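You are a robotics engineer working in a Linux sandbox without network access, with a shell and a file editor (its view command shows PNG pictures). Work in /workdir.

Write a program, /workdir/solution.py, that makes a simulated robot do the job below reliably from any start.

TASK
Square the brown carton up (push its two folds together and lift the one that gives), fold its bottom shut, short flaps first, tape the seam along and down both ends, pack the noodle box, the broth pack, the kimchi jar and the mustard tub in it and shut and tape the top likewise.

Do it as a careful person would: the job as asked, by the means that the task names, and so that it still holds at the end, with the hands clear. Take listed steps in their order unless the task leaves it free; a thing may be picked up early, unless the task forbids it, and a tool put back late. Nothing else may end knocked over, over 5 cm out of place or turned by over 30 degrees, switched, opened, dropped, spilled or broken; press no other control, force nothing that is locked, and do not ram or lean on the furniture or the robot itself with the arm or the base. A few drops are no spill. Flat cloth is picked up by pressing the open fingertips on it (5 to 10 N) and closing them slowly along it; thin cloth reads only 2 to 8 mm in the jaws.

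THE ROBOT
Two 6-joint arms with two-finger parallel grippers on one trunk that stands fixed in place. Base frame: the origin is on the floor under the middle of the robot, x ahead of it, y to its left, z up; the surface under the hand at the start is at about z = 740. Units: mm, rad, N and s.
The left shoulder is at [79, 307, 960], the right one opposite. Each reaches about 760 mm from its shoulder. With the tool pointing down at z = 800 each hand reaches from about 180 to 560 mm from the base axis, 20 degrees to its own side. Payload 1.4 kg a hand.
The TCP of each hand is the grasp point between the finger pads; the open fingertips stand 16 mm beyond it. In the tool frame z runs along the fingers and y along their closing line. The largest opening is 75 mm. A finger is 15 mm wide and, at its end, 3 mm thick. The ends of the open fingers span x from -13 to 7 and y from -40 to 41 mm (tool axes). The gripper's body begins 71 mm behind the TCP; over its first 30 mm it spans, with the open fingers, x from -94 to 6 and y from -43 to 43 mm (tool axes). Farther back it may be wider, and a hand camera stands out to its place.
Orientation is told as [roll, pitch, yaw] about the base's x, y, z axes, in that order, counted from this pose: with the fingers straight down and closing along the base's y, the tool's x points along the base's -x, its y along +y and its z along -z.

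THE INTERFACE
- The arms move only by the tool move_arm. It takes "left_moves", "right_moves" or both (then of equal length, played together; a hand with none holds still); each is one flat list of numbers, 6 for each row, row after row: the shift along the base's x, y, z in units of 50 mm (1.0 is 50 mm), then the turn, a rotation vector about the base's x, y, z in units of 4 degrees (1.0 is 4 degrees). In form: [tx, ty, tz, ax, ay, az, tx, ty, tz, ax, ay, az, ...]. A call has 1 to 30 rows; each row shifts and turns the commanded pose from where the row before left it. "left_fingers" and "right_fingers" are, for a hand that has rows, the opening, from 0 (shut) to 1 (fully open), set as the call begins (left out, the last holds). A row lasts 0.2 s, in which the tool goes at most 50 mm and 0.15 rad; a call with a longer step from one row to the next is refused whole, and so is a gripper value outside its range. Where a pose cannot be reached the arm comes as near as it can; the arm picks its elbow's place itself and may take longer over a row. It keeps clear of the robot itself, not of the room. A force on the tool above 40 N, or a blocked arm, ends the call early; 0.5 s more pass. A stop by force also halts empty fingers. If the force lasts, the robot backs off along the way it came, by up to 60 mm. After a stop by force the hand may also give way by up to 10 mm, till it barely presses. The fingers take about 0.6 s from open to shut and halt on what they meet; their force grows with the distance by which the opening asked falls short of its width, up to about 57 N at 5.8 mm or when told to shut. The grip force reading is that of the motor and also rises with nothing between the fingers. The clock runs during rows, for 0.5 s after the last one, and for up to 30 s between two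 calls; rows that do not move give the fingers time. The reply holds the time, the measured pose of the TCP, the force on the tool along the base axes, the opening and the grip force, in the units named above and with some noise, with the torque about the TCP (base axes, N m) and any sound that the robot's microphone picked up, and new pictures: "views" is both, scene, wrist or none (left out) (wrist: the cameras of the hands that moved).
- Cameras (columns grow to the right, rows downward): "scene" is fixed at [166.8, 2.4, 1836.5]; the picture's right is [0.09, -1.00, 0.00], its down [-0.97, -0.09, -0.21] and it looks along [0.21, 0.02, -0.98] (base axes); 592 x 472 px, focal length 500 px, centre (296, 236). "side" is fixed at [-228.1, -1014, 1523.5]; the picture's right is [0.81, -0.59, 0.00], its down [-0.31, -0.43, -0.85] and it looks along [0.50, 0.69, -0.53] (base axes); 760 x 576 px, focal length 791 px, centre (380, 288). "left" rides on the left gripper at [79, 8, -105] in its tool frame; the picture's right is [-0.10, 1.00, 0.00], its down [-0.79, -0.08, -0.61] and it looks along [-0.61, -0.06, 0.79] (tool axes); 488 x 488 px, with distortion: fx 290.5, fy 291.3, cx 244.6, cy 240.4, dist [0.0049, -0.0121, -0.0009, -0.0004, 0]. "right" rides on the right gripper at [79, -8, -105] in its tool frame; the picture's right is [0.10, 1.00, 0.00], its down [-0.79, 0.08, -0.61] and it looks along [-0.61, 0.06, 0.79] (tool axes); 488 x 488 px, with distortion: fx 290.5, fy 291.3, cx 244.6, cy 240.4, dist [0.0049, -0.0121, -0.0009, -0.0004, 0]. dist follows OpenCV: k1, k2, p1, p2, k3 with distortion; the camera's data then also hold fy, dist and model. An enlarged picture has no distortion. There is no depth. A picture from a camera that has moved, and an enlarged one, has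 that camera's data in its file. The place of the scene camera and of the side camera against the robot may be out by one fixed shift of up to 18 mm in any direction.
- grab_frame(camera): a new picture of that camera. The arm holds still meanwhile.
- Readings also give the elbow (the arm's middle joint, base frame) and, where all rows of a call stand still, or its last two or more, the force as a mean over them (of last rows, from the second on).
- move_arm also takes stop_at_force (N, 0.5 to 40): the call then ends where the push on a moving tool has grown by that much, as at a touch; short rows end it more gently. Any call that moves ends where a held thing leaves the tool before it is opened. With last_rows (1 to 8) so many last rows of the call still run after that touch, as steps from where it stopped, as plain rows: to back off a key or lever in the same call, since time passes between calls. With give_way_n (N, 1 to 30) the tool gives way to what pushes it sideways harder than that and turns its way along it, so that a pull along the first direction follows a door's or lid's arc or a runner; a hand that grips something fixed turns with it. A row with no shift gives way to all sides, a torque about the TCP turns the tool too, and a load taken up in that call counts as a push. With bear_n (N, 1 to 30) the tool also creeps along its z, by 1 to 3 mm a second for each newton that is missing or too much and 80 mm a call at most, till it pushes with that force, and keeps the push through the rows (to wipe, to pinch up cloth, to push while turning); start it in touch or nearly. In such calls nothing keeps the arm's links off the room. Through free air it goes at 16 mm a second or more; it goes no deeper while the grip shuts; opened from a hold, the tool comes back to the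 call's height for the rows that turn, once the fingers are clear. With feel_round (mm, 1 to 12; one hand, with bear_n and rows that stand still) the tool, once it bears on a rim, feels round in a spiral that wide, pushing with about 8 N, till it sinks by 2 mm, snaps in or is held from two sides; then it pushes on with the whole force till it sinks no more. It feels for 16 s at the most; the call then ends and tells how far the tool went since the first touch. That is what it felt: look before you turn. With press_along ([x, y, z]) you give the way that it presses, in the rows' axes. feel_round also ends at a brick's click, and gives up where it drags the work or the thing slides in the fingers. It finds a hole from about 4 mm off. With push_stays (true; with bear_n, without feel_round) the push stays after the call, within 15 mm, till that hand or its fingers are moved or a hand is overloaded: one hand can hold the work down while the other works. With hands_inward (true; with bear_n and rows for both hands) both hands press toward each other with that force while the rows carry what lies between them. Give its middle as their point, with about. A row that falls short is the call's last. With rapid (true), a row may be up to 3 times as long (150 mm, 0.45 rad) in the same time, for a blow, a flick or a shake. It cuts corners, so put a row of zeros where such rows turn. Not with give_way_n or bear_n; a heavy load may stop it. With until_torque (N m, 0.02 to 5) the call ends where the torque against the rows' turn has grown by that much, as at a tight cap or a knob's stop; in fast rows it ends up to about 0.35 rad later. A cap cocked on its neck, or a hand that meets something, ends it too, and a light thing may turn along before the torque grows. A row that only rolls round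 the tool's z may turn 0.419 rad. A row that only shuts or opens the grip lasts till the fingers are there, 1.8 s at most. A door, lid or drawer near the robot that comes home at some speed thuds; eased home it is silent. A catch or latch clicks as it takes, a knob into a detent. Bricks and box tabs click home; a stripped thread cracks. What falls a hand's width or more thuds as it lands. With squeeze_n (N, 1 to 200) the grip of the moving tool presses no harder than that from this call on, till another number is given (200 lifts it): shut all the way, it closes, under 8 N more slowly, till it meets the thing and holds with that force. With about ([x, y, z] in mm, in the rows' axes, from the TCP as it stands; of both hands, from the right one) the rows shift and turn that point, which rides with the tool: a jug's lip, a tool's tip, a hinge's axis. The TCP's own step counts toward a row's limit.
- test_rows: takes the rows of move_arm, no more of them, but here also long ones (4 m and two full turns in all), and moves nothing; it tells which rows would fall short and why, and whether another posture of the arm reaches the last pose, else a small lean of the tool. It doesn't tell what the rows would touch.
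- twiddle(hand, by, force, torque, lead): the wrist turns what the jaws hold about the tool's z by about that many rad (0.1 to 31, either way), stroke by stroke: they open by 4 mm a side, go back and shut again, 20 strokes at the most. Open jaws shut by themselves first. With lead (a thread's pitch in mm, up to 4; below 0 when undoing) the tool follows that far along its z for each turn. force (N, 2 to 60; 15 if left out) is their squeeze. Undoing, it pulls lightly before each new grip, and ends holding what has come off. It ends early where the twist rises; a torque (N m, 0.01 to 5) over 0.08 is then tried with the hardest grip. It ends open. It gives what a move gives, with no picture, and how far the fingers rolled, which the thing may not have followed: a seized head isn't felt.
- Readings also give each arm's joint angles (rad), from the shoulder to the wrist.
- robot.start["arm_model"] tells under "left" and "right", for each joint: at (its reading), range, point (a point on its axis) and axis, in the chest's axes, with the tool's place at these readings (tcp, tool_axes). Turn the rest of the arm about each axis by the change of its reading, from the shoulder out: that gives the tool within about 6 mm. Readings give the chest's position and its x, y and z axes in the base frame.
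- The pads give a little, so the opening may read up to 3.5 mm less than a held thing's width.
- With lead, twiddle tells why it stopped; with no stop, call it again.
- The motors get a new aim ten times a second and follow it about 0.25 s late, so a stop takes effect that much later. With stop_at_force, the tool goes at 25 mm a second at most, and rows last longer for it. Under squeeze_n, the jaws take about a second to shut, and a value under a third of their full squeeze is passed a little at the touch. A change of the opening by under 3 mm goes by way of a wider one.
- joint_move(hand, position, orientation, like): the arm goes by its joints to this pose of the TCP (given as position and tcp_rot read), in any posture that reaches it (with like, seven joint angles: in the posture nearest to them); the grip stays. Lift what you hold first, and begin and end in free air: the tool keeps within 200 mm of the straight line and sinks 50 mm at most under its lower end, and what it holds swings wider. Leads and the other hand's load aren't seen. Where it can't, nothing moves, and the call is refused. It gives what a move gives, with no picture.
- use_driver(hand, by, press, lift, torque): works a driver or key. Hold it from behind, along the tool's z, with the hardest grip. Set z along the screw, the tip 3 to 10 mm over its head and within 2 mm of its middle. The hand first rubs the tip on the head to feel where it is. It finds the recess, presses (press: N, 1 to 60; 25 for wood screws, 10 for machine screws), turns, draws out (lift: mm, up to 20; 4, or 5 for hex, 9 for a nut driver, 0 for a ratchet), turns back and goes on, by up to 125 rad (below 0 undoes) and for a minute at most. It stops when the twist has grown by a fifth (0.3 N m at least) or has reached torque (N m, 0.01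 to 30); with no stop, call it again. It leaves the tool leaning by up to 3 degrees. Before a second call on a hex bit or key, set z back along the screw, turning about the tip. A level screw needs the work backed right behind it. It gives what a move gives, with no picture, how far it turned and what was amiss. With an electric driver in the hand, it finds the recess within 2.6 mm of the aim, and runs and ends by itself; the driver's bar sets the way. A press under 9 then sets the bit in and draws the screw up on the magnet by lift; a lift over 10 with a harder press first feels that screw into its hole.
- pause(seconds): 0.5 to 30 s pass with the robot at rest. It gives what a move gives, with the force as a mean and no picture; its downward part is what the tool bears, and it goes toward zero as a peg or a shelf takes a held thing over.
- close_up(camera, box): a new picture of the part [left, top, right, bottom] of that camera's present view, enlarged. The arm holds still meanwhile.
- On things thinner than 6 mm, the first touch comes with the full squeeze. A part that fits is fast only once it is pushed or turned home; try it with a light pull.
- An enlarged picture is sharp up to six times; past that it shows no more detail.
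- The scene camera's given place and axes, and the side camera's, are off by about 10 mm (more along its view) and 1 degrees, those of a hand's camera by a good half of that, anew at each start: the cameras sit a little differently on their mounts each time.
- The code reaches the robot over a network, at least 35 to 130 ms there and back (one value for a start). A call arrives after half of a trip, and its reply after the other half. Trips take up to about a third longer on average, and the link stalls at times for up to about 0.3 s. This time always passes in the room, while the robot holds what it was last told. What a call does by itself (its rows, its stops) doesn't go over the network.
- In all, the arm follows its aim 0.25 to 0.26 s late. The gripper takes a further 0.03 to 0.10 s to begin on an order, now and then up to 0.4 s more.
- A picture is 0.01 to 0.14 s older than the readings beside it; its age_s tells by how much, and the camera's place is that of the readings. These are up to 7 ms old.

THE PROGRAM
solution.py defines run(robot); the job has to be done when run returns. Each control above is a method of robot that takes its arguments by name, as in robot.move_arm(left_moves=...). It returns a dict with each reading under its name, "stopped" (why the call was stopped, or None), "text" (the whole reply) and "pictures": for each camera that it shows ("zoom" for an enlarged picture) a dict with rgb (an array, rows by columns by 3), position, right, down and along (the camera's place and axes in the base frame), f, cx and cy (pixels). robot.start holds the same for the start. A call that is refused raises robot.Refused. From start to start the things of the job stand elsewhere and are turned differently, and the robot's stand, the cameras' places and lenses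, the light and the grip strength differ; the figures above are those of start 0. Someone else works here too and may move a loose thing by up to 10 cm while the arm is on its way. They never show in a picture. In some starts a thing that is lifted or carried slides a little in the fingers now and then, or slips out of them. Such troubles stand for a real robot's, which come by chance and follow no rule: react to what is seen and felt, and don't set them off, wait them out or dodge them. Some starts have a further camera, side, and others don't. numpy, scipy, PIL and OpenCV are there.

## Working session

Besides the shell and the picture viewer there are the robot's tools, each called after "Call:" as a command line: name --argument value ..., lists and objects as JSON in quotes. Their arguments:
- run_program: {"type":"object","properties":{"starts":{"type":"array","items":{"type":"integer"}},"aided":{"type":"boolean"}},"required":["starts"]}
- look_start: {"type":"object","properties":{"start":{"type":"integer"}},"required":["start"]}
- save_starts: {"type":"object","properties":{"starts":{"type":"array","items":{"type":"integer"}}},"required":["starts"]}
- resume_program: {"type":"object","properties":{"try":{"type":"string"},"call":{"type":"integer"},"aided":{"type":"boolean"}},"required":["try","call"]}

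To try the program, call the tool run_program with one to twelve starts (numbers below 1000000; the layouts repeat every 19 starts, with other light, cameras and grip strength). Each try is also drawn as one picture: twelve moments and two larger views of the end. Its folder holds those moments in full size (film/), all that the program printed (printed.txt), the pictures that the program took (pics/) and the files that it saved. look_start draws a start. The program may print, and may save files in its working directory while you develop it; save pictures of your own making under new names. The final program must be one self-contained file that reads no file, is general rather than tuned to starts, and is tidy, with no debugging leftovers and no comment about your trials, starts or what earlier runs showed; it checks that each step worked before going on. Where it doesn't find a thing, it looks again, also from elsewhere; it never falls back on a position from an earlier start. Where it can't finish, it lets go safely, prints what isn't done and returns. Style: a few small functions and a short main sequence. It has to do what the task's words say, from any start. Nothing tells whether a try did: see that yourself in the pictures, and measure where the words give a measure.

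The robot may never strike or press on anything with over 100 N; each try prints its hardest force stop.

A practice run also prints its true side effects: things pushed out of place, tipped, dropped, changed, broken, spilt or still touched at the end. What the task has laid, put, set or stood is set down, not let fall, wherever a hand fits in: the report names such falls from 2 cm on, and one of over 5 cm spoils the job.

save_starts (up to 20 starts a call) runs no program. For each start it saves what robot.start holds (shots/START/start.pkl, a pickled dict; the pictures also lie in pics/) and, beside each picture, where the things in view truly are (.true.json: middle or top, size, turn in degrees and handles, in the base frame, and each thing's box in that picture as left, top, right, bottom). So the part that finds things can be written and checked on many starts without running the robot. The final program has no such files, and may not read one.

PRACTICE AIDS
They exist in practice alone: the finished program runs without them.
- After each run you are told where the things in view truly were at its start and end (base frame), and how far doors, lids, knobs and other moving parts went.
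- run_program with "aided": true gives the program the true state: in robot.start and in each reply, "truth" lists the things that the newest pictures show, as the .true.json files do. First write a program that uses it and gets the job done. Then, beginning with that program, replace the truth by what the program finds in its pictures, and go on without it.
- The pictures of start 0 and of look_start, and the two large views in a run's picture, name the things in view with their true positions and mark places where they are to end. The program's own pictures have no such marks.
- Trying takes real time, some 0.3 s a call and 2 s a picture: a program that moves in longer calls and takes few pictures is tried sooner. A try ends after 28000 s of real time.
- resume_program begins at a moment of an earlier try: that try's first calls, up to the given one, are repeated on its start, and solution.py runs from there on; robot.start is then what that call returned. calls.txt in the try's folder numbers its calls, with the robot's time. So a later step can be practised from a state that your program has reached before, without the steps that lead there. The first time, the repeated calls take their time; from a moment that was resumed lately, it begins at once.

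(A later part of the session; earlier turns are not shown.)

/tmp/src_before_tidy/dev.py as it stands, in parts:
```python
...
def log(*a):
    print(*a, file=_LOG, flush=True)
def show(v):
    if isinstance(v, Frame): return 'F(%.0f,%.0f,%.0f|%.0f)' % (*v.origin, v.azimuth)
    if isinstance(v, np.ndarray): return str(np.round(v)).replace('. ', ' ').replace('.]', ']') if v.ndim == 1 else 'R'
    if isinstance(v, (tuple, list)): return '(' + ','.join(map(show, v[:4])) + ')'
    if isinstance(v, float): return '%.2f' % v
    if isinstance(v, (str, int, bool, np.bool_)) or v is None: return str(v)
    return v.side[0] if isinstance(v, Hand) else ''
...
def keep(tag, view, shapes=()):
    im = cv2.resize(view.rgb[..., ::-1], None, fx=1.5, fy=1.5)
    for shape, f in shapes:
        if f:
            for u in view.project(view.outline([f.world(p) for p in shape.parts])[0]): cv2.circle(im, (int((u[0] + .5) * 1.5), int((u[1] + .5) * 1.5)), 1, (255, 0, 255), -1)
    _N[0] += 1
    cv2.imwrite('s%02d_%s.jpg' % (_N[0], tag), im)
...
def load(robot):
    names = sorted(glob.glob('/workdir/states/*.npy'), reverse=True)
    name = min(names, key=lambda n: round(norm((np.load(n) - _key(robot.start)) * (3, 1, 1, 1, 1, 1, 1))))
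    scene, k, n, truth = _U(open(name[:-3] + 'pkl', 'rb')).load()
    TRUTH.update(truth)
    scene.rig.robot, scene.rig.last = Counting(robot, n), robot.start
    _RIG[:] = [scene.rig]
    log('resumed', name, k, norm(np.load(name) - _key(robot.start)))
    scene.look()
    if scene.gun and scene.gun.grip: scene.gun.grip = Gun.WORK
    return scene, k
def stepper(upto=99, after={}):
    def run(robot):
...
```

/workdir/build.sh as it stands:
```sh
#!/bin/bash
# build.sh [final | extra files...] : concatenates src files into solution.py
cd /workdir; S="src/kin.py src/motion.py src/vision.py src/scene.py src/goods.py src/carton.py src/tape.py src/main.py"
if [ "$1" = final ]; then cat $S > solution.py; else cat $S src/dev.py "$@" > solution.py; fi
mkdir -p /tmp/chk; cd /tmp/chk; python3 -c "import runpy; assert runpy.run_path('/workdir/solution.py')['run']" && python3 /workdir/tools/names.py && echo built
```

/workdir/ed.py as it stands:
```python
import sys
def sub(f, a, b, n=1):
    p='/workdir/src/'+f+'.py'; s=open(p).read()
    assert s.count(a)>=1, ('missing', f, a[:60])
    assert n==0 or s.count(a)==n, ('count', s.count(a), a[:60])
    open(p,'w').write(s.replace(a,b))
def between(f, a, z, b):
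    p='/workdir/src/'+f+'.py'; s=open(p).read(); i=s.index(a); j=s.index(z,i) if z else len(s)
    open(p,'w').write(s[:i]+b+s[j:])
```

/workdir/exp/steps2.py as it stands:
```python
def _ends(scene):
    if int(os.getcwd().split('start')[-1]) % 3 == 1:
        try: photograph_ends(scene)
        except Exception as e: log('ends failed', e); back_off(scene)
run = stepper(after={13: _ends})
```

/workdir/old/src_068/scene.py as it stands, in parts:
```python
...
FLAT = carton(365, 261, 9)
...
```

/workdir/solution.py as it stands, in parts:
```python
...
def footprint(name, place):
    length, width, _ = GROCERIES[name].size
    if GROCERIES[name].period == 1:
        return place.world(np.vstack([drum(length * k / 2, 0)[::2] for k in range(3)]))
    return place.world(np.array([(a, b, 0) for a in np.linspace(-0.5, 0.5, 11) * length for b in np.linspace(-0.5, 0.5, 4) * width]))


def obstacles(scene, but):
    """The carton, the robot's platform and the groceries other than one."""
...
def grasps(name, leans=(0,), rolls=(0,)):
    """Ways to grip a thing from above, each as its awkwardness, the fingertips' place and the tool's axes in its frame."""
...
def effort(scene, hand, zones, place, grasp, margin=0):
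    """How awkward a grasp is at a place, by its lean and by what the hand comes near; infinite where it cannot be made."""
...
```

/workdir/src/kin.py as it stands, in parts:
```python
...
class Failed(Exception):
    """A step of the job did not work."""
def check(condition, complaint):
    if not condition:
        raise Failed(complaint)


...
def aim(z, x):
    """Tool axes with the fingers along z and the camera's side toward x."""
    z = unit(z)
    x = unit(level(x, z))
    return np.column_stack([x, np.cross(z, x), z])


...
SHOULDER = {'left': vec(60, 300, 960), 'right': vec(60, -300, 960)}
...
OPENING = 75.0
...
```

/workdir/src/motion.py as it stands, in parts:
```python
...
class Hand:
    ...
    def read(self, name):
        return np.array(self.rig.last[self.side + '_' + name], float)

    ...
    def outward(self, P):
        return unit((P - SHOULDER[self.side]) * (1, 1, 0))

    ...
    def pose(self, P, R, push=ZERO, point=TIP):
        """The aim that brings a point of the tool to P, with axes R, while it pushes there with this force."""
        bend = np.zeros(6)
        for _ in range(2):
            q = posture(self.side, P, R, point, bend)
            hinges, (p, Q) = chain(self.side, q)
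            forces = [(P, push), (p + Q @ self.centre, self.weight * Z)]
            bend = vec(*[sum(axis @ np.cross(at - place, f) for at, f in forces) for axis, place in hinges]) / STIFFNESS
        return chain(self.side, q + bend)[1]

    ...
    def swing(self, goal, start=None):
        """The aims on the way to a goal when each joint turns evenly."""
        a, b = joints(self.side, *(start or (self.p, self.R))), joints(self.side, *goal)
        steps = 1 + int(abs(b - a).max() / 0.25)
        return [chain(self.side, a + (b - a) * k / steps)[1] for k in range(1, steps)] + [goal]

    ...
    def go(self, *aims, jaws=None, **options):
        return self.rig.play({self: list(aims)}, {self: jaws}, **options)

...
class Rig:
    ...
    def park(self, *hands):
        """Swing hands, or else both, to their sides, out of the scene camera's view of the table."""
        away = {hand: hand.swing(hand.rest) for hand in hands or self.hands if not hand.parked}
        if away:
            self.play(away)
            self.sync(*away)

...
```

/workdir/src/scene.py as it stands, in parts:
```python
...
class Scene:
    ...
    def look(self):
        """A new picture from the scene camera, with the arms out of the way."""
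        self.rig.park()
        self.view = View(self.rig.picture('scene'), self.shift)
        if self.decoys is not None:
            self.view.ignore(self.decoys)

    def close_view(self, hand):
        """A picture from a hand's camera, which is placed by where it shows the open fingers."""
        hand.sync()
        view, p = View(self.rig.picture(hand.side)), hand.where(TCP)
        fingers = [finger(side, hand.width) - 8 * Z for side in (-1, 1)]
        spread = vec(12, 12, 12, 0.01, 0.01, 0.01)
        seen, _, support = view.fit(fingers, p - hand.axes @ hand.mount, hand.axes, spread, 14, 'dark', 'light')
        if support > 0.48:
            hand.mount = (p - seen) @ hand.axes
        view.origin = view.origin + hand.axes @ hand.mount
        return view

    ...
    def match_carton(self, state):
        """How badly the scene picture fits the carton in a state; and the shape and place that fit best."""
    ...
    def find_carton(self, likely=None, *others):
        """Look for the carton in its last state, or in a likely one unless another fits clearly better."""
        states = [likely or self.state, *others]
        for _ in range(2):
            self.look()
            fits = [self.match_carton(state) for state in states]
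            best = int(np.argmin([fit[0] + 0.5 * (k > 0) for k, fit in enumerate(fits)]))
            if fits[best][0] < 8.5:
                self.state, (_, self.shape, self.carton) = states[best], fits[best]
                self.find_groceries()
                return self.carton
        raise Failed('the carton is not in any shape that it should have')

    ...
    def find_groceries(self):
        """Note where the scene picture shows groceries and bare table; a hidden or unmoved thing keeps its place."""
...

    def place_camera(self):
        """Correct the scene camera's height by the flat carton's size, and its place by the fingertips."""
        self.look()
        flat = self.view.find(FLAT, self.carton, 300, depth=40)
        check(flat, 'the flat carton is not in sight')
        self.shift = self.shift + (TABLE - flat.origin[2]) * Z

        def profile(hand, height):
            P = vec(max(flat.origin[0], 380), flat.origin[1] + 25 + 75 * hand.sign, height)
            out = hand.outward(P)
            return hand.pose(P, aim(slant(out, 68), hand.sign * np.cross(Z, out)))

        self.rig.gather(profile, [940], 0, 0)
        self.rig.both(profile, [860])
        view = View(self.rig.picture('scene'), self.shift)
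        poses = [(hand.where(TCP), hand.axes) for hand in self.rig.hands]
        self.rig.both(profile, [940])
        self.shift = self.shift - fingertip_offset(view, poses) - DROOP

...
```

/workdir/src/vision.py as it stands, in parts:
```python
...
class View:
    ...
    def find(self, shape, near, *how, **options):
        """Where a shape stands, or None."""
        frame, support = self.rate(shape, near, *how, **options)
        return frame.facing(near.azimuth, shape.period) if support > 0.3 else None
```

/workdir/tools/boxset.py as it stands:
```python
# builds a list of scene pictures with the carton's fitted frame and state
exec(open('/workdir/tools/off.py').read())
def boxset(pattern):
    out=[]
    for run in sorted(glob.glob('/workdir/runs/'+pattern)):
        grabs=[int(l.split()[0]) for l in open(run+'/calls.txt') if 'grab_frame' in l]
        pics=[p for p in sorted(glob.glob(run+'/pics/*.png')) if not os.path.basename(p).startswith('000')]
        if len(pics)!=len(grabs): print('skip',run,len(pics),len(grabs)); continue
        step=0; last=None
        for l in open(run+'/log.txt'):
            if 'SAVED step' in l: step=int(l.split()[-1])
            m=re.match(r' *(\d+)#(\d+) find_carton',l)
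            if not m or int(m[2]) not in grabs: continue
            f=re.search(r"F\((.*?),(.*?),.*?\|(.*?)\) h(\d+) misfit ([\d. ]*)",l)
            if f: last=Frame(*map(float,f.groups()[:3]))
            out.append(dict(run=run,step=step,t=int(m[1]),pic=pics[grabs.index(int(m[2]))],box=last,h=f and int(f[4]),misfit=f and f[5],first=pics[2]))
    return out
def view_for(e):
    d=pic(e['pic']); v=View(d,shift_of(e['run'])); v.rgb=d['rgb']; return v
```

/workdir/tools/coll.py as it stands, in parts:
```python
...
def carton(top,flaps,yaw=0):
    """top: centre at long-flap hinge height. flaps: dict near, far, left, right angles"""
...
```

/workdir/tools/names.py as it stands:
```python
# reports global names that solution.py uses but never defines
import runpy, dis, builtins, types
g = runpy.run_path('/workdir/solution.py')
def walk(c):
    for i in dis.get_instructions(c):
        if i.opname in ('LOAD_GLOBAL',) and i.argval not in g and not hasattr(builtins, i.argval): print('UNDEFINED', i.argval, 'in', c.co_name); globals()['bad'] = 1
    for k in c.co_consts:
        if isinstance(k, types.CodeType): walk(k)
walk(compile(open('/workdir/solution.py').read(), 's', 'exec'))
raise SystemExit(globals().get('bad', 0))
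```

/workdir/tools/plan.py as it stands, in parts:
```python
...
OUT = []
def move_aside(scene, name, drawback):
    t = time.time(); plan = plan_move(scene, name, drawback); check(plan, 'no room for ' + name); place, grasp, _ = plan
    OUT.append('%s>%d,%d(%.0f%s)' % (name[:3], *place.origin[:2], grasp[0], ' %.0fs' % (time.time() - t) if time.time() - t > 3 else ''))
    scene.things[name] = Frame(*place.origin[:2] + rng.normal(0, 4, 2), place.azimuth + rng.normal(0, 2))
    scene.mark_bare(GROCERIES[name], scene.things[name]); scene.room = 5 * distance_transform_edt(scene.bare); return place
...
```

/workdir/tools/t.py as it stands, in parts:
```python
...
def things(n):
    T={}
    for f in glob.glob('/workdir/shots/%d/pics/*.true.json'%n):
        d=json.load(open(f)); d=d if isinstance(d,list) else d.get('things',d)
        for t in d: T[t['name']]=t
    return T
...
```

```bash
cd /workdir && for f in runs/0[678]*_start*/log.txt; do grep -n "fell\|left the tool" $f | grep -i "put_down\|take\|lay \|tape\|put_gun" | head -1 | while IFS=: read n rest; do echo "$(dirname $f | cut -c6-) $(echo $rest | cut -c1-70) => $(tail -n +$n $f | grep -m1 'wrist red' | sed 's/.*wrist red tape//' | cut -c1-80) | $(tail -2 $f | head -1 | cut -c1-30)"; done; done; cat /tmp/planA.txt /tmp/planB.txt | cut -c1-200
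```

```text
069_start29 345#143 take FAILED Failed stopped in row 7 (right hand): the held thi =>  F(406,-601,744|45) true ([410.0, -594.0, 769.0], 46.0, 0) | 
070_start21 450#209 put_down FAILED Failed stopped in row 7 (right hand): the held =>  None true ([587.0, -669.0, 769.0], 97.0, 0) | 
070_start32 408#195 put_down FAILED Failed stopped in row 3 (right hand): the held =>  F(447,-547,743|56) true ([446.0, -550.0, 769.0], 56.0, 0) | 
070_start38 827#431 tape 187.00 6 FAILED Failed stopped in row 3 (right hand): the =>  | 
071_start21 1180#552 put_down FAILED Failed stopped in row 3 (right hand): the hel =>  | 
071_start28 967#413 tape 115.50 9 FAILED Failed stopped in row 3 (left hand): the  =>  F(376,-573,745|39) true ([378.0, -578.0, 769.0], 41.0, 0) | 
071_start35 382#162 take FAILED Failed stopped in row 7 (right hand): the held thi =>  F(306,-591,746|42) true ([315.0, -579.0, 769.0], 41.0, 0) | 
071_start39 1647#772 take FAILED Failed stopped in row 7 (right hand): the held th =>  F(441,-565,750|54) true ([447.0, -548.0, 769.0], 56.0, 0) | DONE
073_start45 1124#531 tape 115.50 9 FAILED Failed stopped in row 1 (right hand): th =>  F(457,-653,744|59) true ([458.0, -647.0, 769.0], 58.0, 0) | DONE
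077_start61 317#138 take FAILED Failed stopped in row 7 (right hand): the held thi =>  F(393,-632,748|41) true ([395.0, -627.0, 769.0], 41.0, 0) | DONE
079_start75 488#230 take FAILED Failed stopped in row 7 (right hand): the held thi =>  F(321,-580,751|40) 1.08  true ([307.0, -559.0, 769.0], 40.0, 0) | 
081_start88 1376#650 put_down FAILED Failed stopped in row 30 (right hand): the he =>  F(475,-554,740|12) 0.99  true ([471.0, -550.0, 769.0], 10.0, 0) | DONE
2 081_start78 F(400,-170,740|90.0) noo>488,156(0) bro>272,96(0 3s) kim>368,84(2 11s) drag | noo>416,12(0 3s) ; ; ; mus>428,60(3 11s) ;
3 081_start79 F(400,-170,740|90.0) kim>404,120(0) kim>404,156(0) noo>296,108(0 4s) drag | ; bro>380,72(0) ; kim>380,120(0) ; mus>392,108(0 4s) ;
4 081_start80 F(400,-170,740|90.0) mus>296,120(0) noo>416,120(0) drag | noo>452,12(6 4s) ; bro>404,24(9) ; kim>416,24(0 7s) ; ;
11 079_start68 F(388,-178,740|90.0) noo>320,84(0 3s) kim>476,96(0 6s) bro>332,156(1 5s) drag | noo>320,60(5) ; bro>332,132(0) ; kim>428,72(0) ; mus>380,120(0) ;
12 081_start88 F(411,-162,740|90.0) kim>452,132(0) mus>524,180(2 4s) noo>596,204(2 4s) drag | kim>524,96(0 4s) mus>320,348(0 9s) bro>584,-12(4 4s) bro>596,-60(4 4s) FAILED no room for kimchi jar
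```

```bash
cd /workdir && sleep 420; cat /tmp/planA.txt /tmp/planB.txt | cut -c1-200; grep "plan_move.*None ->" runs/081_start88/log.txt | cut -c1-120 | head -8
```

```text
2 081_start78 F(400,-170,740|90.0) noo>488,156(0) bro>272,96(0 3s) kim>368,84(2 11s) drag | noo>416,12(0 3s) ; ; ; mus>428,60(3 11s) ;
3 081_start79 F(400,-170,740|90.0) kim>404,120(0) kim>404,156(0) noo>296,108(0 4s) drag | ; bro>380,72(0) ; kim>380,120(0) ; mus>392,108(0 4s) ;
4 081_start80 F(400,-170,740|90.0) mus>296,120(0) noo>416,120(0) drag | noo>452,12(6 4s) ; bro>404,24(9) ; kim>416,24(0 7s) ; ;
5 081_start81 F(400,-152,740|90.0) bro>500,288(0) mus>500,180(0) drag | noo>392,108(0) ; bro>356,132(0) ; kim>428,72(3 6s) ; mus>416,84(0 6s) ;
6 081_start82 F(400,-121,740|90.0) bro>488,348(0 3s) drag | noo>344,132(0) ; bro>320,144(0) ; kim>392,84(2 8s) ; mus>344,132(0 8s) ;
7 081_start83 F(400,-170,740|90.0) kim>476,192(0 4s) bro>500,84(0 4s) drag | noo>356,84(0) ; bro>428,72(0) ; kim>392,108(0 4s) ; mus>428,84(0 6s) ;
8 081_start84 F(400,-88,740|90.0) noo>464,288(0 3s) kim>332,276(0 4s) drag | noo>344,144(0) noo>320,120(0) ; bro>356,132(2) ; kim>284,168(0) ; mus>260,180(0) ;
9 079_start66 F(400,-170,740|90.0) bro>308,120(0) kim>512,216(0 9s) drag | noo>428,72(0 4s) ; ; kim>392,108(0 6s) ; mus>428,84(3 12s) ;
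10 079_start67 F(400,-170,740|90.0) noo>536,252(0 5s) kim>308,120(0 9s) drag | noo>452,36(0 4s) ; bro>428,72(3) ; ; mus>428,72(0 5s) ;
11 079_start68 F(388,-178,740|90.0) noo>320,84(0 3s) kim>476,96(0 6s) bro>332,156(1 5s) drag | noo>320,60(5) ; bro>332,132(0) ; kim>428,72(0) ; mus>380,120(0) ;
12 081_start88 F(411,-162,740|90.0) kim>452,132(0) mus>524,180(2 4s) noo>596,204(2 4s) drag | kim>524,96(0 4s) mus>320,348(0 9s) bro>584,-12(4 4s) bro>596,-60(4 4s) FAILED no room for kimchi jar
13 081_start89 F(400,-170,740|90.0) bro>488,240(0) drag | noo>392,36(0) ; bro>320,84(0 3s) ; kim>428,60(3 6s) ; mus>440,72(1 8s) mus>416,48(0) ;
14 081_start90 F(400,-170,740|90.0) bro>464,264(0 4s) drag | noo>380,12(0) ; bro>308,156(0) ; kim>428,48(0 6s) ; mus>440,72(0 7s) ;
15 079_start72 F(395,-163,740|90.0) noo>332,216(0 3s) kim>488,324(0 8s) drag | noo>404,96(0) ; bro>404,96(3) ; kim>380,120(0 7s) ; mus>368,132(0 3s) ;
16 081_start92 F(395,-173,740|90.0) mus>332,120(0 7s) kim>260,84(0 7s) bro>500,180(0 4s) drag | noo>440,60(0) ; bro>416,84(0) ; ; ;
17 079_start74 F(400,-170,740|90.0) kim>440,312(0 14s) noo>500,204(0 5s) drag | noo>392,72(0) ; ; kim>356,120(0 5s) ; mus>368,120(0) ;
18 081_start94 F(397,-172,740|90.0) kim>404,240(0 7s) drag | noo>332,96(0) ; ; kim>392,108(0) ; mus>392,108(0) ;
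 27#14 plan_move kimchi jar None -> (F(452,132,740|-0),(0.00,[ 0  0 41],R),(0.00,[ 0  0 41],R)) 
 58#29 plan_move mustard tub None -> (F(344,132,740|0),(2.00,[ 0  0 17],R),(2.00,[ 0  0 17],R)) 
 99#44 plan_move noodle box None -> (F(536,168,740|85),(0.00,[ 0  0 15],R),(0.00,[ 0  0 15],R)) 
572#258 plan_move noodle box None -> (F(380,48,740|10),(0.00,[ 0  0 15],R),(0.00,[ 0  0 15],R)) 
651#290 plan_move broth pack None -> (F(416,48,740|65),(4.00,[ 0  0 37],R),(4.00,[ 0  0 37],R)) 
695#312 plan_move broth pack None -> (F(380,72,740|74),(1.00,[ 0  0 43],R),(1.00,[ 0  0 43],R)) 
884#417 plan_move broth pack None -> (F(380,72,740|42),(0.00,[ 0  0 45],R),(0.00,[ 0  0 45],R)) 
955#451 plan_move kimchi jar None -> (F(416,84,740|-0),(0.00,[ 0  0 41],R),(0.00,[ 0  0 41],R)) 
```

```bash
cd /workdir && cat tools/off.py | head -12; ./build.sh exp/steps2.py; sed 's#^rng = #if os.environ.get("OLD"):\n    OPEN_HAND = np.vstack([filled(block(102, 86, 23, vec(-47, 0, -85)), block(34, 50, 34, vec(80, 0, -139)), block(70, 70, 100, vec(-44, 0, -230))), *OPEN_FINGERS, block(101, 124, 10, vec(-45, 0, -62))])\nrng = #' -i tools/plan.py; export OMP_NUM_THREADS=1; (for s in 0 1 2; do OLD=1 python3 tools/plan.py $s 12; done > /tmp/planA.txt 2>&1 &); for s in 1 2 3; do python3 tools/plan.py $s 12; done > /tmp/planB.txt 2>&1; sleep 5; cat /tmp/planA.txt; echo; cat /tmp/planB.txt
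```

```text
# offline helpers: exec solution sources without dev part
import sys, os, json, glob, re, pickle
import numpy as np, cv2
from PIL import Image
_src = ''.join(open('/workdir/src/%s.py' % n).read() for n in 'kin motion vision scene goods carton tape main'.split())
exec(compile(_src, 'sol', 'exec'))
np.set_printoptions(precision=1, suppress=True, linewidth=200)
def pic(path):
    d = json.load(open(path[:-4] + '.json')); d = {k: np.array(v) if isinstance(v, list) else v for k, v in d.items()}
    d['rgb'] = np.array(Image.open(path).convert('RGB')); return d
def shift_of(run):
    m = re.findall(r'place_camera.*?\[(.*?)\]', open(run + '/log.txt').read())
built
12 081_start88 F(411,-162,740|90.0) kim>452,132(0) mus>524,168(2 5s) noo>572,228(1 3s) drag | kim>524,84(0 6s) mus>320,348(0 13s) kim>548,108(0 5s) FAILED no room for noodle box
12 081_start88 F(411,-162,740|90.0) kim>452,132(0) mus>524,180(2 4s) noo>596,204(2 3s) drag | kim>524,96(0 5s) mus>320,348(0 12s) bro>560,-12(4 3s) bro>596,-60(4 3s) FAILED no room for kimchi jar
12 081_start88 F(411,-162,740|90.0) kim>452,132(0) mus>524,168(2 4s) noo>572,228(1 3s) drag | kim>524,96(0 5s) mus>320,348(0 13s) kim>548,108(0 5s) FAILED no room for noodle box

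12 081_start88 F(411,-162,740|90.0) kim>452,132(0) mus>524,180(2 5s) noo>596,204(2 3s) drag | kim>524,96(0 5s) mus>320,348(0 12s) bro>560,-12(4 3s) bro>596,-60(4 3s) FAILED no room for kimchi jar
12 081_start88 F(411,-162,740|90.0) kim>452,132(0) mus>524,168(2 4s) noo>572,228(1 3s) drag | kim>524,96(0 5s) mus>320,348(0 12s) kim>548,108(0 5s) FAILED no room for noodle box
12 081_start88 F(411,-162,740|90.0) kim>452,132(0) mus>524,180(2 5s) noo>596,204(2 3s) drag | kim>524,96(0 4s) mus>320,348(0 12s) bro>584,0(4 3s) bro>596,-48(4 4s) FAILED no room for kimchi jar
```

```bash
cd /workdir && cat > /tmp/dbg12.py <<'E'
import sys
sys.argv=['x','0','12']
src=open('/workdir/tools/plan.py').read()
src=src.replace("def move_aside(scene, name, drawback):","""_pm = plan_move
def plan_move(scene, name, drawback, pairs=None):
    r=_pm(scene,name,drawback,pairs)
    if r is None:
        zones=obstacles(scene,name); start=scene.things[name]
        picks=[(effort(scene,scene.rig.left,zones,start,g),g) for g in grasps(name, range(0, 51, 10), (0, -10, 10))]
        print('  no plan',name,show(start),'picks',sorted(round(c,1) for c,g in picks if c<np.inf)[:12],{n[:3]:show(f) for n,f in scene.things.items()},flush=True)
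        pickle.dump((scene.things and {n:(*f.origin[:2],f.azimuth) for n,f in scene.things.items()},scene.room),open('/tmp/st.pkl','wb'))
        img=np.dstack([np.clip(scene.room*6,0,255)]*3).astype(np.uint8)[::-1,::-1].copy()
        for n,f in scene.things.items():
            for p in footprint(n,f): img[int(179-p[0]/5),int(279-(p[1]+750)/5)]=(0,0,255)
        cv2.imwrite('/workdir/view/room.png',cv2.resize(img,None,fx=4,fy=4,interpolation=0))
    return r
def move_aside(scene, name, drawback):""")
exec(src)
print(show(sc.leaflet),show(sc.edge))
E
OLD=1 python3 /tmp/dbg12.py 2>&1 | cut -c1-330; grep -m3 "find_limits\|survey" runs/081_start88/log.txt | cut -c1-250
```

```text
  no plan noodle box F(577,232,740|-6.7) picks [np.float64(3.2), np.float64(5.8), np.float64(8.4), np.float64(11.6), np.float64(11.6)] {'noo': 'F(577,232,740|-6.7)', 'bro': 'F(649,67,740|50.2)', 'kim': 'F(453,131,740|0.9)', 'mus': 'F(524,166,740|0.8)'}
  no plan noodle box F(577,232,740|-6.7) picks [np.float64(3.2), np.float64(5.8), np.float64(8.4), np.float64(11.6), np.float64(11.6)] {'noo': 'F(577,232,740|-6.7)', 'bro': 'F(649,67,740|50.2)', 'kim': 'F(453,131,740|0.9)', 'mus': 'F(524,166,740|0.8)'}
  no plan noodle box F(577,232,740|-6.7) picks [np.float64(3.2), np.float64(5.8), np.float64(8.4), np.float64(11.6), np.float64(11.6)] {'noo': 'F(577,232,740|-6.7)', 'bro': 'F(649,67,740|50.2)', 'kim': 'F(524,75,740|0.5)', 'mus': 'F(524,166,740|0.8)'}
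  no plan noodle box F(577,232,740|-6.7) picks [np.float64(3.2), np.float64(5.8), np.float64(8.4), np.float64(11.6), np.float64(11.6)] {'noo': 'F(577,232,740|-6.7)', 'bro': 'F(649,67,740|50.2)', 'kim': 'F(547,110,740|2.6)', 'mus': 'F(315,345,740|-0.3)'}
12 081_start88 F(411,-162,740|90.0) kim>452,132(0) mus>524,168(2 4s) noo>572,228(1 3s) drag | kim>524,84(0 6s) mus>320,348(0 13s) kim>548,108(0 5s) FAILED no room for noodle box
F(662,-274,740|1.9) F(290,-286,740|1.9)
 21#10 find_limits  -> None F(662,-274,740|2)F(290,-286,740|2)
 26#13 survey  -> None F(411,-162,740|90)nooF(411,11,740|-5)[423.0, 11.0, 757.0] broF(649,67,740|50)[664.0, 64.0, 772.0] kimF(393,103,740|-0)[407.0, 102.0, 770.0] musF(557,72,740|0)[571.0, 69.0, 760.0]
```

View /workdir/view/room.png

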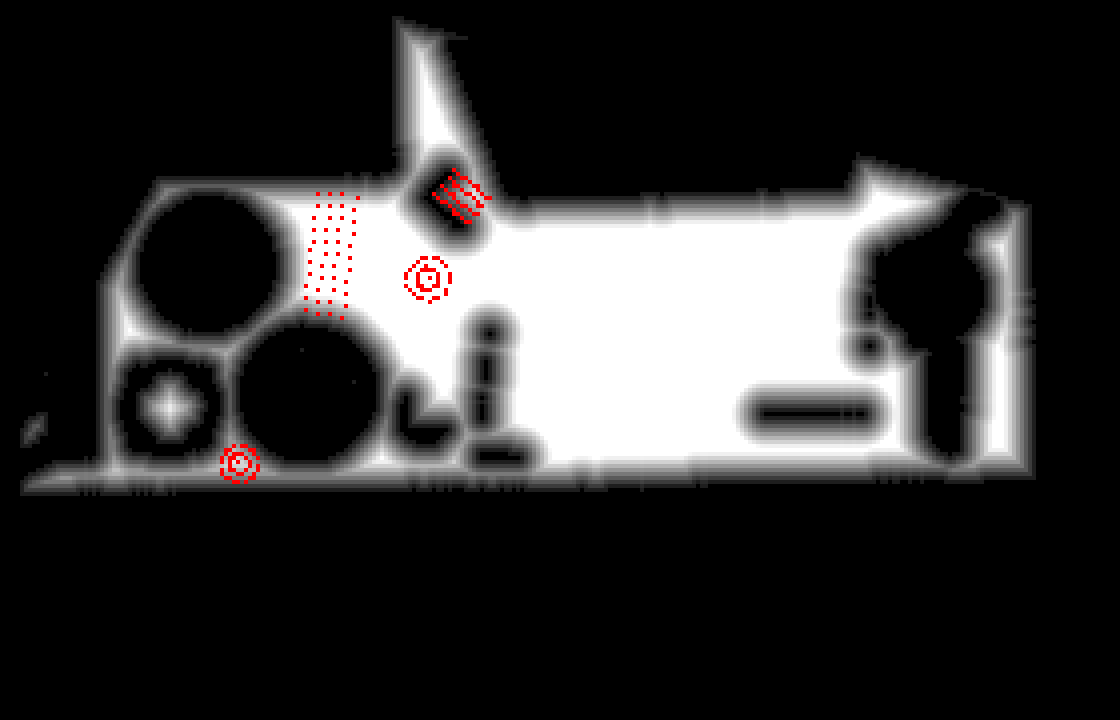

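```bash
cd /workdir && python3 - <<'E'
exec(open('/workdir/ed.py').read())
sub('scene','''    def close_view(self, hand):''','''    def look_from(self, hand):
        """A new picture of the carton's place from a hand's camera, held high."""
        out = hand.outward(self.carton.origin)
        P = SHOULDER[hand.side] + 250 * out + 100 * Z
        hand.go(*hand.swing(hand.pose(P, aim(self.carton.origin - 60 * out - P, -out))), jaws=OPENING)
        self.view = self.close_view(hand)
        self.rig.park()

    def close_view(self, hand):''')
sub('scene','''        for _ in range(2):
            self.look()
            fits =''','''        for hand in (None, None, *self.rig.hands):
            self.look_from(hand) if hand else self.look()
            fits =''')
sub('scene','''                self.find_groceries()
                return self.carton''','''                if not hand:
                    self.find_groceries()
                return self.carton''')
sub('scene','''    def place_camera(self):''','''    def find_flat(self, depth=1):
        """The flat carton's place in a new scene picture; a hand's camera tells where to look if it does not show."""
        for hand in self.rig.hands:
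            self.look()
            flat = self.view.find(FLAT, self.carton, 300, depth)
            if flat:
                return flat
            self.look_from(hand)
            self.carton = self.view.find(FLAT, self.carton, 400) or self.carton
        raise Failed('the flat carton is not in sight')

    def place_camera(self):''')
sub('scene','''        self.look()
        flat = self.view.find(FLAT, self.carton, 300, depth=40)
        check(flat, 'the flat carton is not in sight')
''','''        flat = self.find_flat(depth=40)
''')
sub('main','''    scene.look()
    flat = scene.view.find(FLAT, scene.carton, 300)
    check(flat, 'the flat carton is not in sight')
''','''    flat = scene.find_flat()
''')
E
cat > exp/wl.py <<'E'
def _wl(scene):
    keepv = scene.view
    for hand in scene.rig.hands:
        scene.look_from(hand)
        m, shape, place = scene.match_carton(scene.state)
        log('WL', hand.side, '%.1f' % m, show(place), 'scene', show(scene.carton), show(scene.view.find(FLAT, scene.carton, 400)) if scene.state[0] is FLAT else '')
        keep('wl', scene.view, [(shape, place)])
    scene.view = keepv
run = stepper(3, after={0: _wl, 1: _wl, 2: _wl})
E
grep -n "def stepper" -A32 src/dev.py; ./build.sh exp/wl.py
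```

```text
149:def stepper(upto=99, after={}):
150-    def run(robot):
151-        t0 = time.time()
152-        try:
153-            scene, k = load(robot) if robot.start['t'] > 1 else (Scene(Rig(robot)), 0)
154-            for k in range(k, min(upto, len(JOB))):
155-                _, driver, *step = JOB[k]
156-                driver(scene, *[globals().get(getattr(s, '__name__', ''), s) for s in step])
157-                if k in after: after[k](scene)
158-                save(scene, k + 1)
159-            log('DONE')
160-        except Exception:
161-            log(''.join(traceback.format_exc().splitlines(True)[-9:])[-600:])
162-            try: snap('fail')
163-            except Exception: pass
164-        log('real time %.0f' % (time.time() - t0))
165-    return run
166-def snap(tag, camera='scene'):
167-    keep(tag, View(_RIG[0].picture(camera)))
168-_rig = Rig.__init__
169-def _rig_init(self, robot):
170-    _RIG[:] = [self]; _rig(self, Counting(robot))
171-Rig.__init__ = _rig_init
172-traced(Scene, 'find_carton', _after_carton)
173-traced(Scene, 'place_camera', lambda s: show(s.shift))
174-traced(Scene, 'find_limits', lambda s: show(s.leaflet) + show(s.edge))
175-traced(Hand, 'bear')
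176-for _n in ('line_up', 'down_last_end', 'gauge'): traced(Strip, _n, lambda s, *a: show(s.seam) + ' roller' + show(s.roller - Gun.WORK[1].T @ (Gun.ROLLER - Gun.WORK[0])) + ' at' + show(s.where()))
177-for _n in ('seize', 'lay', 'take', 'put_down'): traced(Gun, _n, lambda s, *a: show(s.place) + ' w%.1f' % s.hand.width)
178-traced(globals(), 'survey', lambda s: show(s.station) + ' '.join(n[:3] + show(f) + str(TRUTH.get(n, {}).get('centre', '')) for n, f in s.things.items()))
179-traced(globals(), 'pick_up', lambda s, h, *a: 'w%.1f mount%s' % (h.width, show(h.mount)))
180-traced(globals(), 'let_go', lambda h, *a: show(h.where()))
181-def _packed_truth(scene, name):
built
```

Call:
run_program --starts '[75,50]' --aided true

```text
start 75: the program ran to its end; ended at 34 s after 16 calls; force stops 0; side effects: none; picture: runs/082_start75/film.png
truly, at the start (base frame, mm): brown carton middle [286.0, -141.0, 742.0], turned -59.0 degrees; noodle box middle [278.0, 154.0, 757.0], turned 15.0 degrees; brown carton inside top [244.0, -167.0, 818.0], turned -59.0 degrees; broth pack middle [210.0, 42.0, 772.0], turned 109.0 degrees; kimchi jar middle [428.0, 83.0, 770.0], turned 166.0 degrees; mustard tub middle [452.0, 171.0, 760.0], turned -173.0 degrees; brown carton back wall middle [364.0, -269.0, 751.0], turned to 178.0 degrees (shut 90.0, open 0.0); brown carton back top flap middle [444.0, -221.0, 751.0], turned to 0.0 degrees (shut 90.0, open 0.0); brown carton front top flap middle [366.0, -92.0, 742.0], turned to 0.0 degrees (shut 90.0, open 0.0); brown carton left wall middle [268.0, -111.0, 748.0], turned to 2.0 degrees (shut 90.0, open 0.0); brown carton right wall middle [382.0, -299.0, 744.0], turned to 2.0 degrees (shut 90.0,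 open 0.0); brown carton left top flap middle [345.0, -64.0, 748.0], turned to 0.0 degrees (shut 90.0, open 0.0); brown carton back bottom flap middle [283.0, -318.0, 751.0], turned to 0.0 degrees (shut 90.0, open 0.0); brown carton front bottom flap middle [206.0, -189.0, 742.0], turned to 0.0 degrees (shut 90.0, open 0.0); brown carton right bottom flap middle [305.0, -346.0, 744.0], turned to -0.0 degrees (shut 90.0, open 0.0); brown carton left bottom flap middle [191.0, -157.0, 748.0], turned to 0.0 degrees (shut 90.0, open 0.0)
truly, at the end (base frame, mm): brown carton middle [286.0, -141.0, 742.0], turned -59.0 degrees; noodle box middle [278.0, 154.0, 757.0], turned 15.0 degrees; brown carton inside top [244.0, -167.0, 818.0], turned -59.0 degrees; broth pack middle [210.0, 42.0, 772.0], turned 109.0 degrees; kimchi jar middle [428.0, 83.0, 770.0], turned 166.0 degrees; mustard tub middle [452.0, 171.0, 760.0], turned -173.0 degrees; tie ring middle [258.0, 485.0, 746.0], turned -45.0 degrees; red tape gun middle [340.0, -480.0, 769.0], turned 13.0 degrees; brown carton right bottom flap middle [305.0, -346.0, 744.0], turned to -0.0 degrees (shut 90.0, open 0.0); brown carton back bottom flap middle [283.0, -318.0, 751.0], turned to 0.0 degrees (shut 90.0, open 0.0); splash pan middle [275.0, 310.0, 749.0], turned -78.0 degrees; cup washer foot middle [435.0, 435.0, 759.0], turned -90.0 degrees; brown carton right wall middle [382.0, -299.0, 744.0], turned to 2.0 degrees (shut 90.0, open 0.0); brown carton back wall middle [364.0, -269.0, 751.0], turned to 178.0 degrees (shut 90.0, open 0.0); brown carton front bottom flap middle [206.0, -189.0, 742.0], turned to 0.0 degrees (shut 90.0, open 0.0); pickled radish pot middle [155.0, -845.0, 763.0], turned -90.0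 degrees
truly, parts that move: brown carton back wall turns from 90 (shut) to 0 (open) degrees: 178 at the start, 178 to 178 on the way, 178 at the end; brown carton back top flap turns from 90 (shut) to 0 (open) degrees: 0 at the start, 0 to 0 on the way, 0 at the end; brown carton front top flap turns from 90 (shut) to 0 (open) degrees: 0 at the start, 0 to 0 on the way, 0 at the end; brown carton left wall turns from 90 (shut) to 0 (open) degrees: 2 at the start, 2 to 2 on the way, 2 at the end; brown carton right wall turns from 90 (shut) to 0 (open) degrees: 2 at the start, 2 to 2 on the way, 2 at the end; brown carton left top flap turns from 90 (shut) to 0 (open) degrees: 0 at the start, 0 to 0 on the way, 0 at the end; brown carton back bottom flap turns from 90 (shut) to 0 (open) degrees: 0 at the start, 0 to 0 on the way, 0 at the end; brown carton front bottom flap turns from 90 (shut) to 0 (open) degrees: 0 at the start, 0 to 0 on the way, 0 at the end

start 50: the program ran to its end; ended at 34 s after 17 calls; force stops 0; side effects: none; picture: runs/082_start50/film.png
truly, at the start (base frame, mm): brown carton middle [523.0, -176.0, 742.0], turned -90.0 degrees; noodle box middle [423.0, 11.0, 757.0], turned -6.0 degrees; brown carton inside top [473.0, -177.0, 818.0], turned -90.0 degrees; broth pack middle [664.0, 64.0, 772.0], turned -131.0 degrees; kimchi jar middle [407.0, 102.0, 770.0], turned -3.0 degrees; mustard tub middle [571.0, 69.0, 760.0], turned -36.0 degrees; brown carton front bottom flap middle [429.0, -177.0, 742.0], turned to 0.0 degrees (shut 90.0, open 0.0); brown carton left bottom flap middle [433.0, -142.0, 748.0], turned to 0.0 degrees (shut 90.0, open 0.0); tie ring middle [408.0, 435.0, 746.0], turned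 -45.0 degrees; brown carton back bottom flap middle [430.0, -327.0, 751.0], turned to 0.0 degrees (shut 90.0, open 0.0); brown carton left wall middle [523.0, -141.0, 748.0], turned to 2.0 degrees (shut 90.0, open 0.0); splash pan middle [425.0, 260.0, 749.0], turned -78.0 degrees; brown carton back wall middle [524.0, -326.0, 751.0], turned to 178.0 degrees (shut 90.0, open 0.0); brown carton left top flap middle [613.0, -141.0, 748.0], turned to 0.0 degrees (shut 90.0, open 0.0); brown carton front top flap middle [617.0, -176.0, 742.0], turned to 0.0 degrees (shut 90.0, open 0.0); cup washer foot middle [585.0, 385.0, 759.0], turned -90.0 degrees
truly, at the end (base frame, mm): brown carton middle [523.0, -176.0, 742.0], turned -90.0 degrees; noodle box middle [423.0, 11.0, 757.0], turned -6.0 degrees; brown carton inside top [473.0, -177.0, 818.0], turned -90.0 degrees; broth pack middle [664.0, 64.0, 772.0], turned -131.0 degrees; kimchi jar middle [407.0, 102.0, 770.0], turned -3.0 degrees; mustard tub middle [571.0, 69.0, 760.0], turned -36.0 degrees; tie ring middle [408.0, 435.0, 746.0], turned -45.0 degrees; brown carton right bottom flap middle [434.0, -362.0, 744.0], turned to -0.0 degrees (shut 90.0, open 0.0); brown carton back bottom flap middle [430.0, -327.0, 751.0], turned to 0.0 degrees (shut 90.0, open 0.0); red tape gun middle [509.0, -515.0, 769.0], turned -4.0 degrees; splash pan middle [425.0, 260.0, 749.0], turned -78.0 degrees; kimchi pot middle [215.0, -895.0, 763.0], turned -90.0 degrees
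truly, parts that move: brown carton front bottom flap turns from 90 (shut) to 0 (open) degrees: 0 at the start, 0 to 0 on the way, 0 at the end; brown carton left bottom flap turns from 90 (shut) to 0 (open) degrees: 0 at the start, 0 to 0 on the way, 0 at the end; brown carton back bottom flap turns from 90 (shut) to 0 (open) degrees: 0 at the start, 0 to 0 on the way, 0 at the end; brown carton left wall turns from 90 (shut) to 0 (open) degrees: 2 at the start, 2 to 2 on the way, 2 at the end; brown carton back wall turns from 90 (shut) to 0 (open) degrees: 178 at the start, 178 to 178 on the way, 178 at the end; brown carton left top flap turns from 90 (shut) to 0 (open) degrees: 0 at the start, 0 to 0 on the way, 0 at the end; brown carton front top flap turns from 90 (shut) to 0 (open) degrees: 0 at the start, 0 to 0 on the way, 0 at the end; brown carton back top flap turns from 90 (shut) to 0 (open) degrees: 0 at the start, 0 to 0 on the way, 0 at the end
```

```bash
cd /workdir && tail -12 runs/082_start75/log.txt | cut -c1-200; tail -12 runs/082_start50/log.txt | cut -c1-200
```

```text
 23#11   wrist red tape F(266,-540,754|12) 1.12  true ([253.0, -518.0, 769.0], 13.0, 0)
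 25#12 survey  -> None F(393,-175,740|90)nooF(266,152,740|15)[278.0, 154.0, 757.0] broF(199,43,740|-71)[210.0, 42.0, 772.0] kimF(415,88,740|-0)[428.0, 83.0, 770.0] musF(438,175,740|0)[452.0, 171.0, 76
                                                       ~~~~~~~~~~~~~~~^^^^^^^^^^^^^^^^^^^^^^^^^
  File "solution.py", line 612, in find
    frame, support = self.rate(shape, near, *how, **options)
                     ~~~~~~~~~^^^^^^^^^^^^^^^^^^^^^^^^^^^^^^
  File "solution.py", line 1949, in _view_rate
    name = 'red tape gun' if shape.period == 360 else [n for n, s in GROCERIES.items() if s.colour == shape.colour][0]; t = TRUTH.get(name)
                                                      ~~~~~~~~~~~~~~~~~~~~~~~~~~~~~~~~~~~~~~~~~~~~~~~~~~~~~~~~~~~~~^^^
IndexError: list index out of range

real time 51
 25#12   wrist red tape F(420,-537,736|-1) 0.96  true ([415.0, -527.0, 769.0], -4.0, 0)
 26#13 survey  -> None F(415,-159,740|90)nooF(417,12,740|-4)[423.0, 11.0, 757.0] broF(654,65,740|50)[664.0, 64.0, 772.0] kimF(398,103,740|-0)[407.0, 102.0, 770.0] musF(564,72,740|-0)[571.0, 69.0, 760.
                                                       ~~~~~~~~~~~~~~~^^^^^^^^^^^^^^^^^^^^^^^^^
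  File "solution.py", line 612, in find
    frame, support = self.rate(shape, near, *how, **options)
                     ~~~~~~~~~^^^^^^^^^^^^^^^^^^^^^^^^^^^^^^
  File "solution.py", line 1949, in _view_rate
    name = 'red tape gun' if shape.period == 360 else [n for n, s in GROCERIES.items() if s.colour == shape.colour][0]; t = TRUTH.get(name)
                                                      ~~~~~~~~~~~~~~~~~~~~~~~~~~~~~~~~~~~~~~~~~~~~~~~~~~~~~~~~~~~~~^^^
IndexError: list index out of range

real time 52
```

```bash
cd /workdir && cat build.sh && cat exp/wl.py && grep -n "_view_rate" -A25 src/dev.py | head -80 && wc -l src/*.py
```

```text
#!/bin/bash
# build.sh [final | extra files...] : concatenates src files into solution.py
cd /workdir; S="src/kin.py src/motion.py src/vision.py src/scene.py src/goods.py src/carton.py src/tape.py src/main.py"
if [ "$1" = final ]; then cat $S > solution.py; else cat $S src/dev.py "$@" > solution.py; fi
mkdir -p /tmp/chk; cd /tmp/chk; python3 -c "import runpy; assert runpy.run_path('/workdir/solution.py')['run']" && python3 /workdir/tools/names.py && echo built
def _wl(scene):
    keepv = scene.view
    for hand in scene.rig.hands:
        scene.look_from(hand)
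        m, shape, place = scene.match_carton(scene.state)
        log('WL', hand.side, '%.1f' % m, show(place), 'scene', show(scene.carton), show(scene.view.find(FLAT, scene.carton, 400)) if scene.state[0] is FLAT else '')
        keep('wl', scene.view, [(shape, place)])
    scene.view = keepv
run = stepper(3, after={0: _wl, 1: _wl, 2: _wl})
103:def _view_rate(self, shape, *a, **k):
104-    f, support = _rate(self, shape, *a, **k)
105-    if self.rgb.shape[0] == self.rgb.shape[1]:
106-        name = 'red tape gun' if shape.period == 360 else [n for n, s in GROCERIES.items() if s.colour == shape.colour][0]; t = TRUTH.get(name)
107-        usual = shape is GUN or shape in GROCERIES.values()
108-        log(now(), '  wrist', name[:8], show(f), '%.2f' % support, '' if usual else 'LYING' + show(shape.size), 'true', t and (t.get('handles', [t['centre']])[0], t['yaw'], t['tilt']))
109-        keep(name[:3], self, [(shape, f)])
110-    return f, support
111:View.rate = _view_rate
112-_FITS = []
113-_match = Scene.match_carton
114-def _match_carton(scene, state):
115-    r = _match(scene, state); _FITS.append(r[0]); return r
116-Scene.match_carton = _match_carton
117-def _after_carton(scene, *states):
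118-    keep('box', scene.view, [(scene.shape, scene.carton)] + [(GROCERIES[n], f) for n, f in scene.things.items()])
119-    s = 'h%.0f misfit %s %s' % (scene.shape.size[2], ' '.join('%.1f' % f for f in _FITS), angles()); _FITS.clear()
120-    return s
121-import os, glob, time
122-class _P(pickle.Pickler):
123-    def persistent_id(self, o):
124-        if isinstance(o, type) and globals().get(o.__name__) is o and o.__module__ == __name__: return o.__name__
125-        if o is FLAT: return 'FLAT'
126-class _U(pickle.Unpickler):
127-    def persistent_load(self, name): return globals()[name]
128-def _key(r): return np.r_[r['t'], r['left_position'], r['right_position']]
129-def save(scene, k):
130-    rig = scene.rig; view, robot, last = scene.view, rig.robot, rig.last
131-    robot.pause(seconds=0.5); last = rig.last = robot.latest
132-    scene.view = rig.robot = rig.last = None
133-    name = '/workdir/states/%s_%d' % (os.path.basename(os.getcwd()), robot.n)
134-    with open(name + '.pkl', 'wb') as f: _P(f).dump((scene, k, robot.n, TRUTH))
135-    np.save(name + '.npy', _key(last))
136-    scene.view, rig.robot, rig.last = view, robot, last
   279 src/carton.py
   214 src/dev.py
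   324 src/goods.py
   196 src/kin.py
   100 src/main.py
   222 src/motion.py
   223 src/scene.py
   304 src/tape.py
   195 src/vision.py
  2057 total
```

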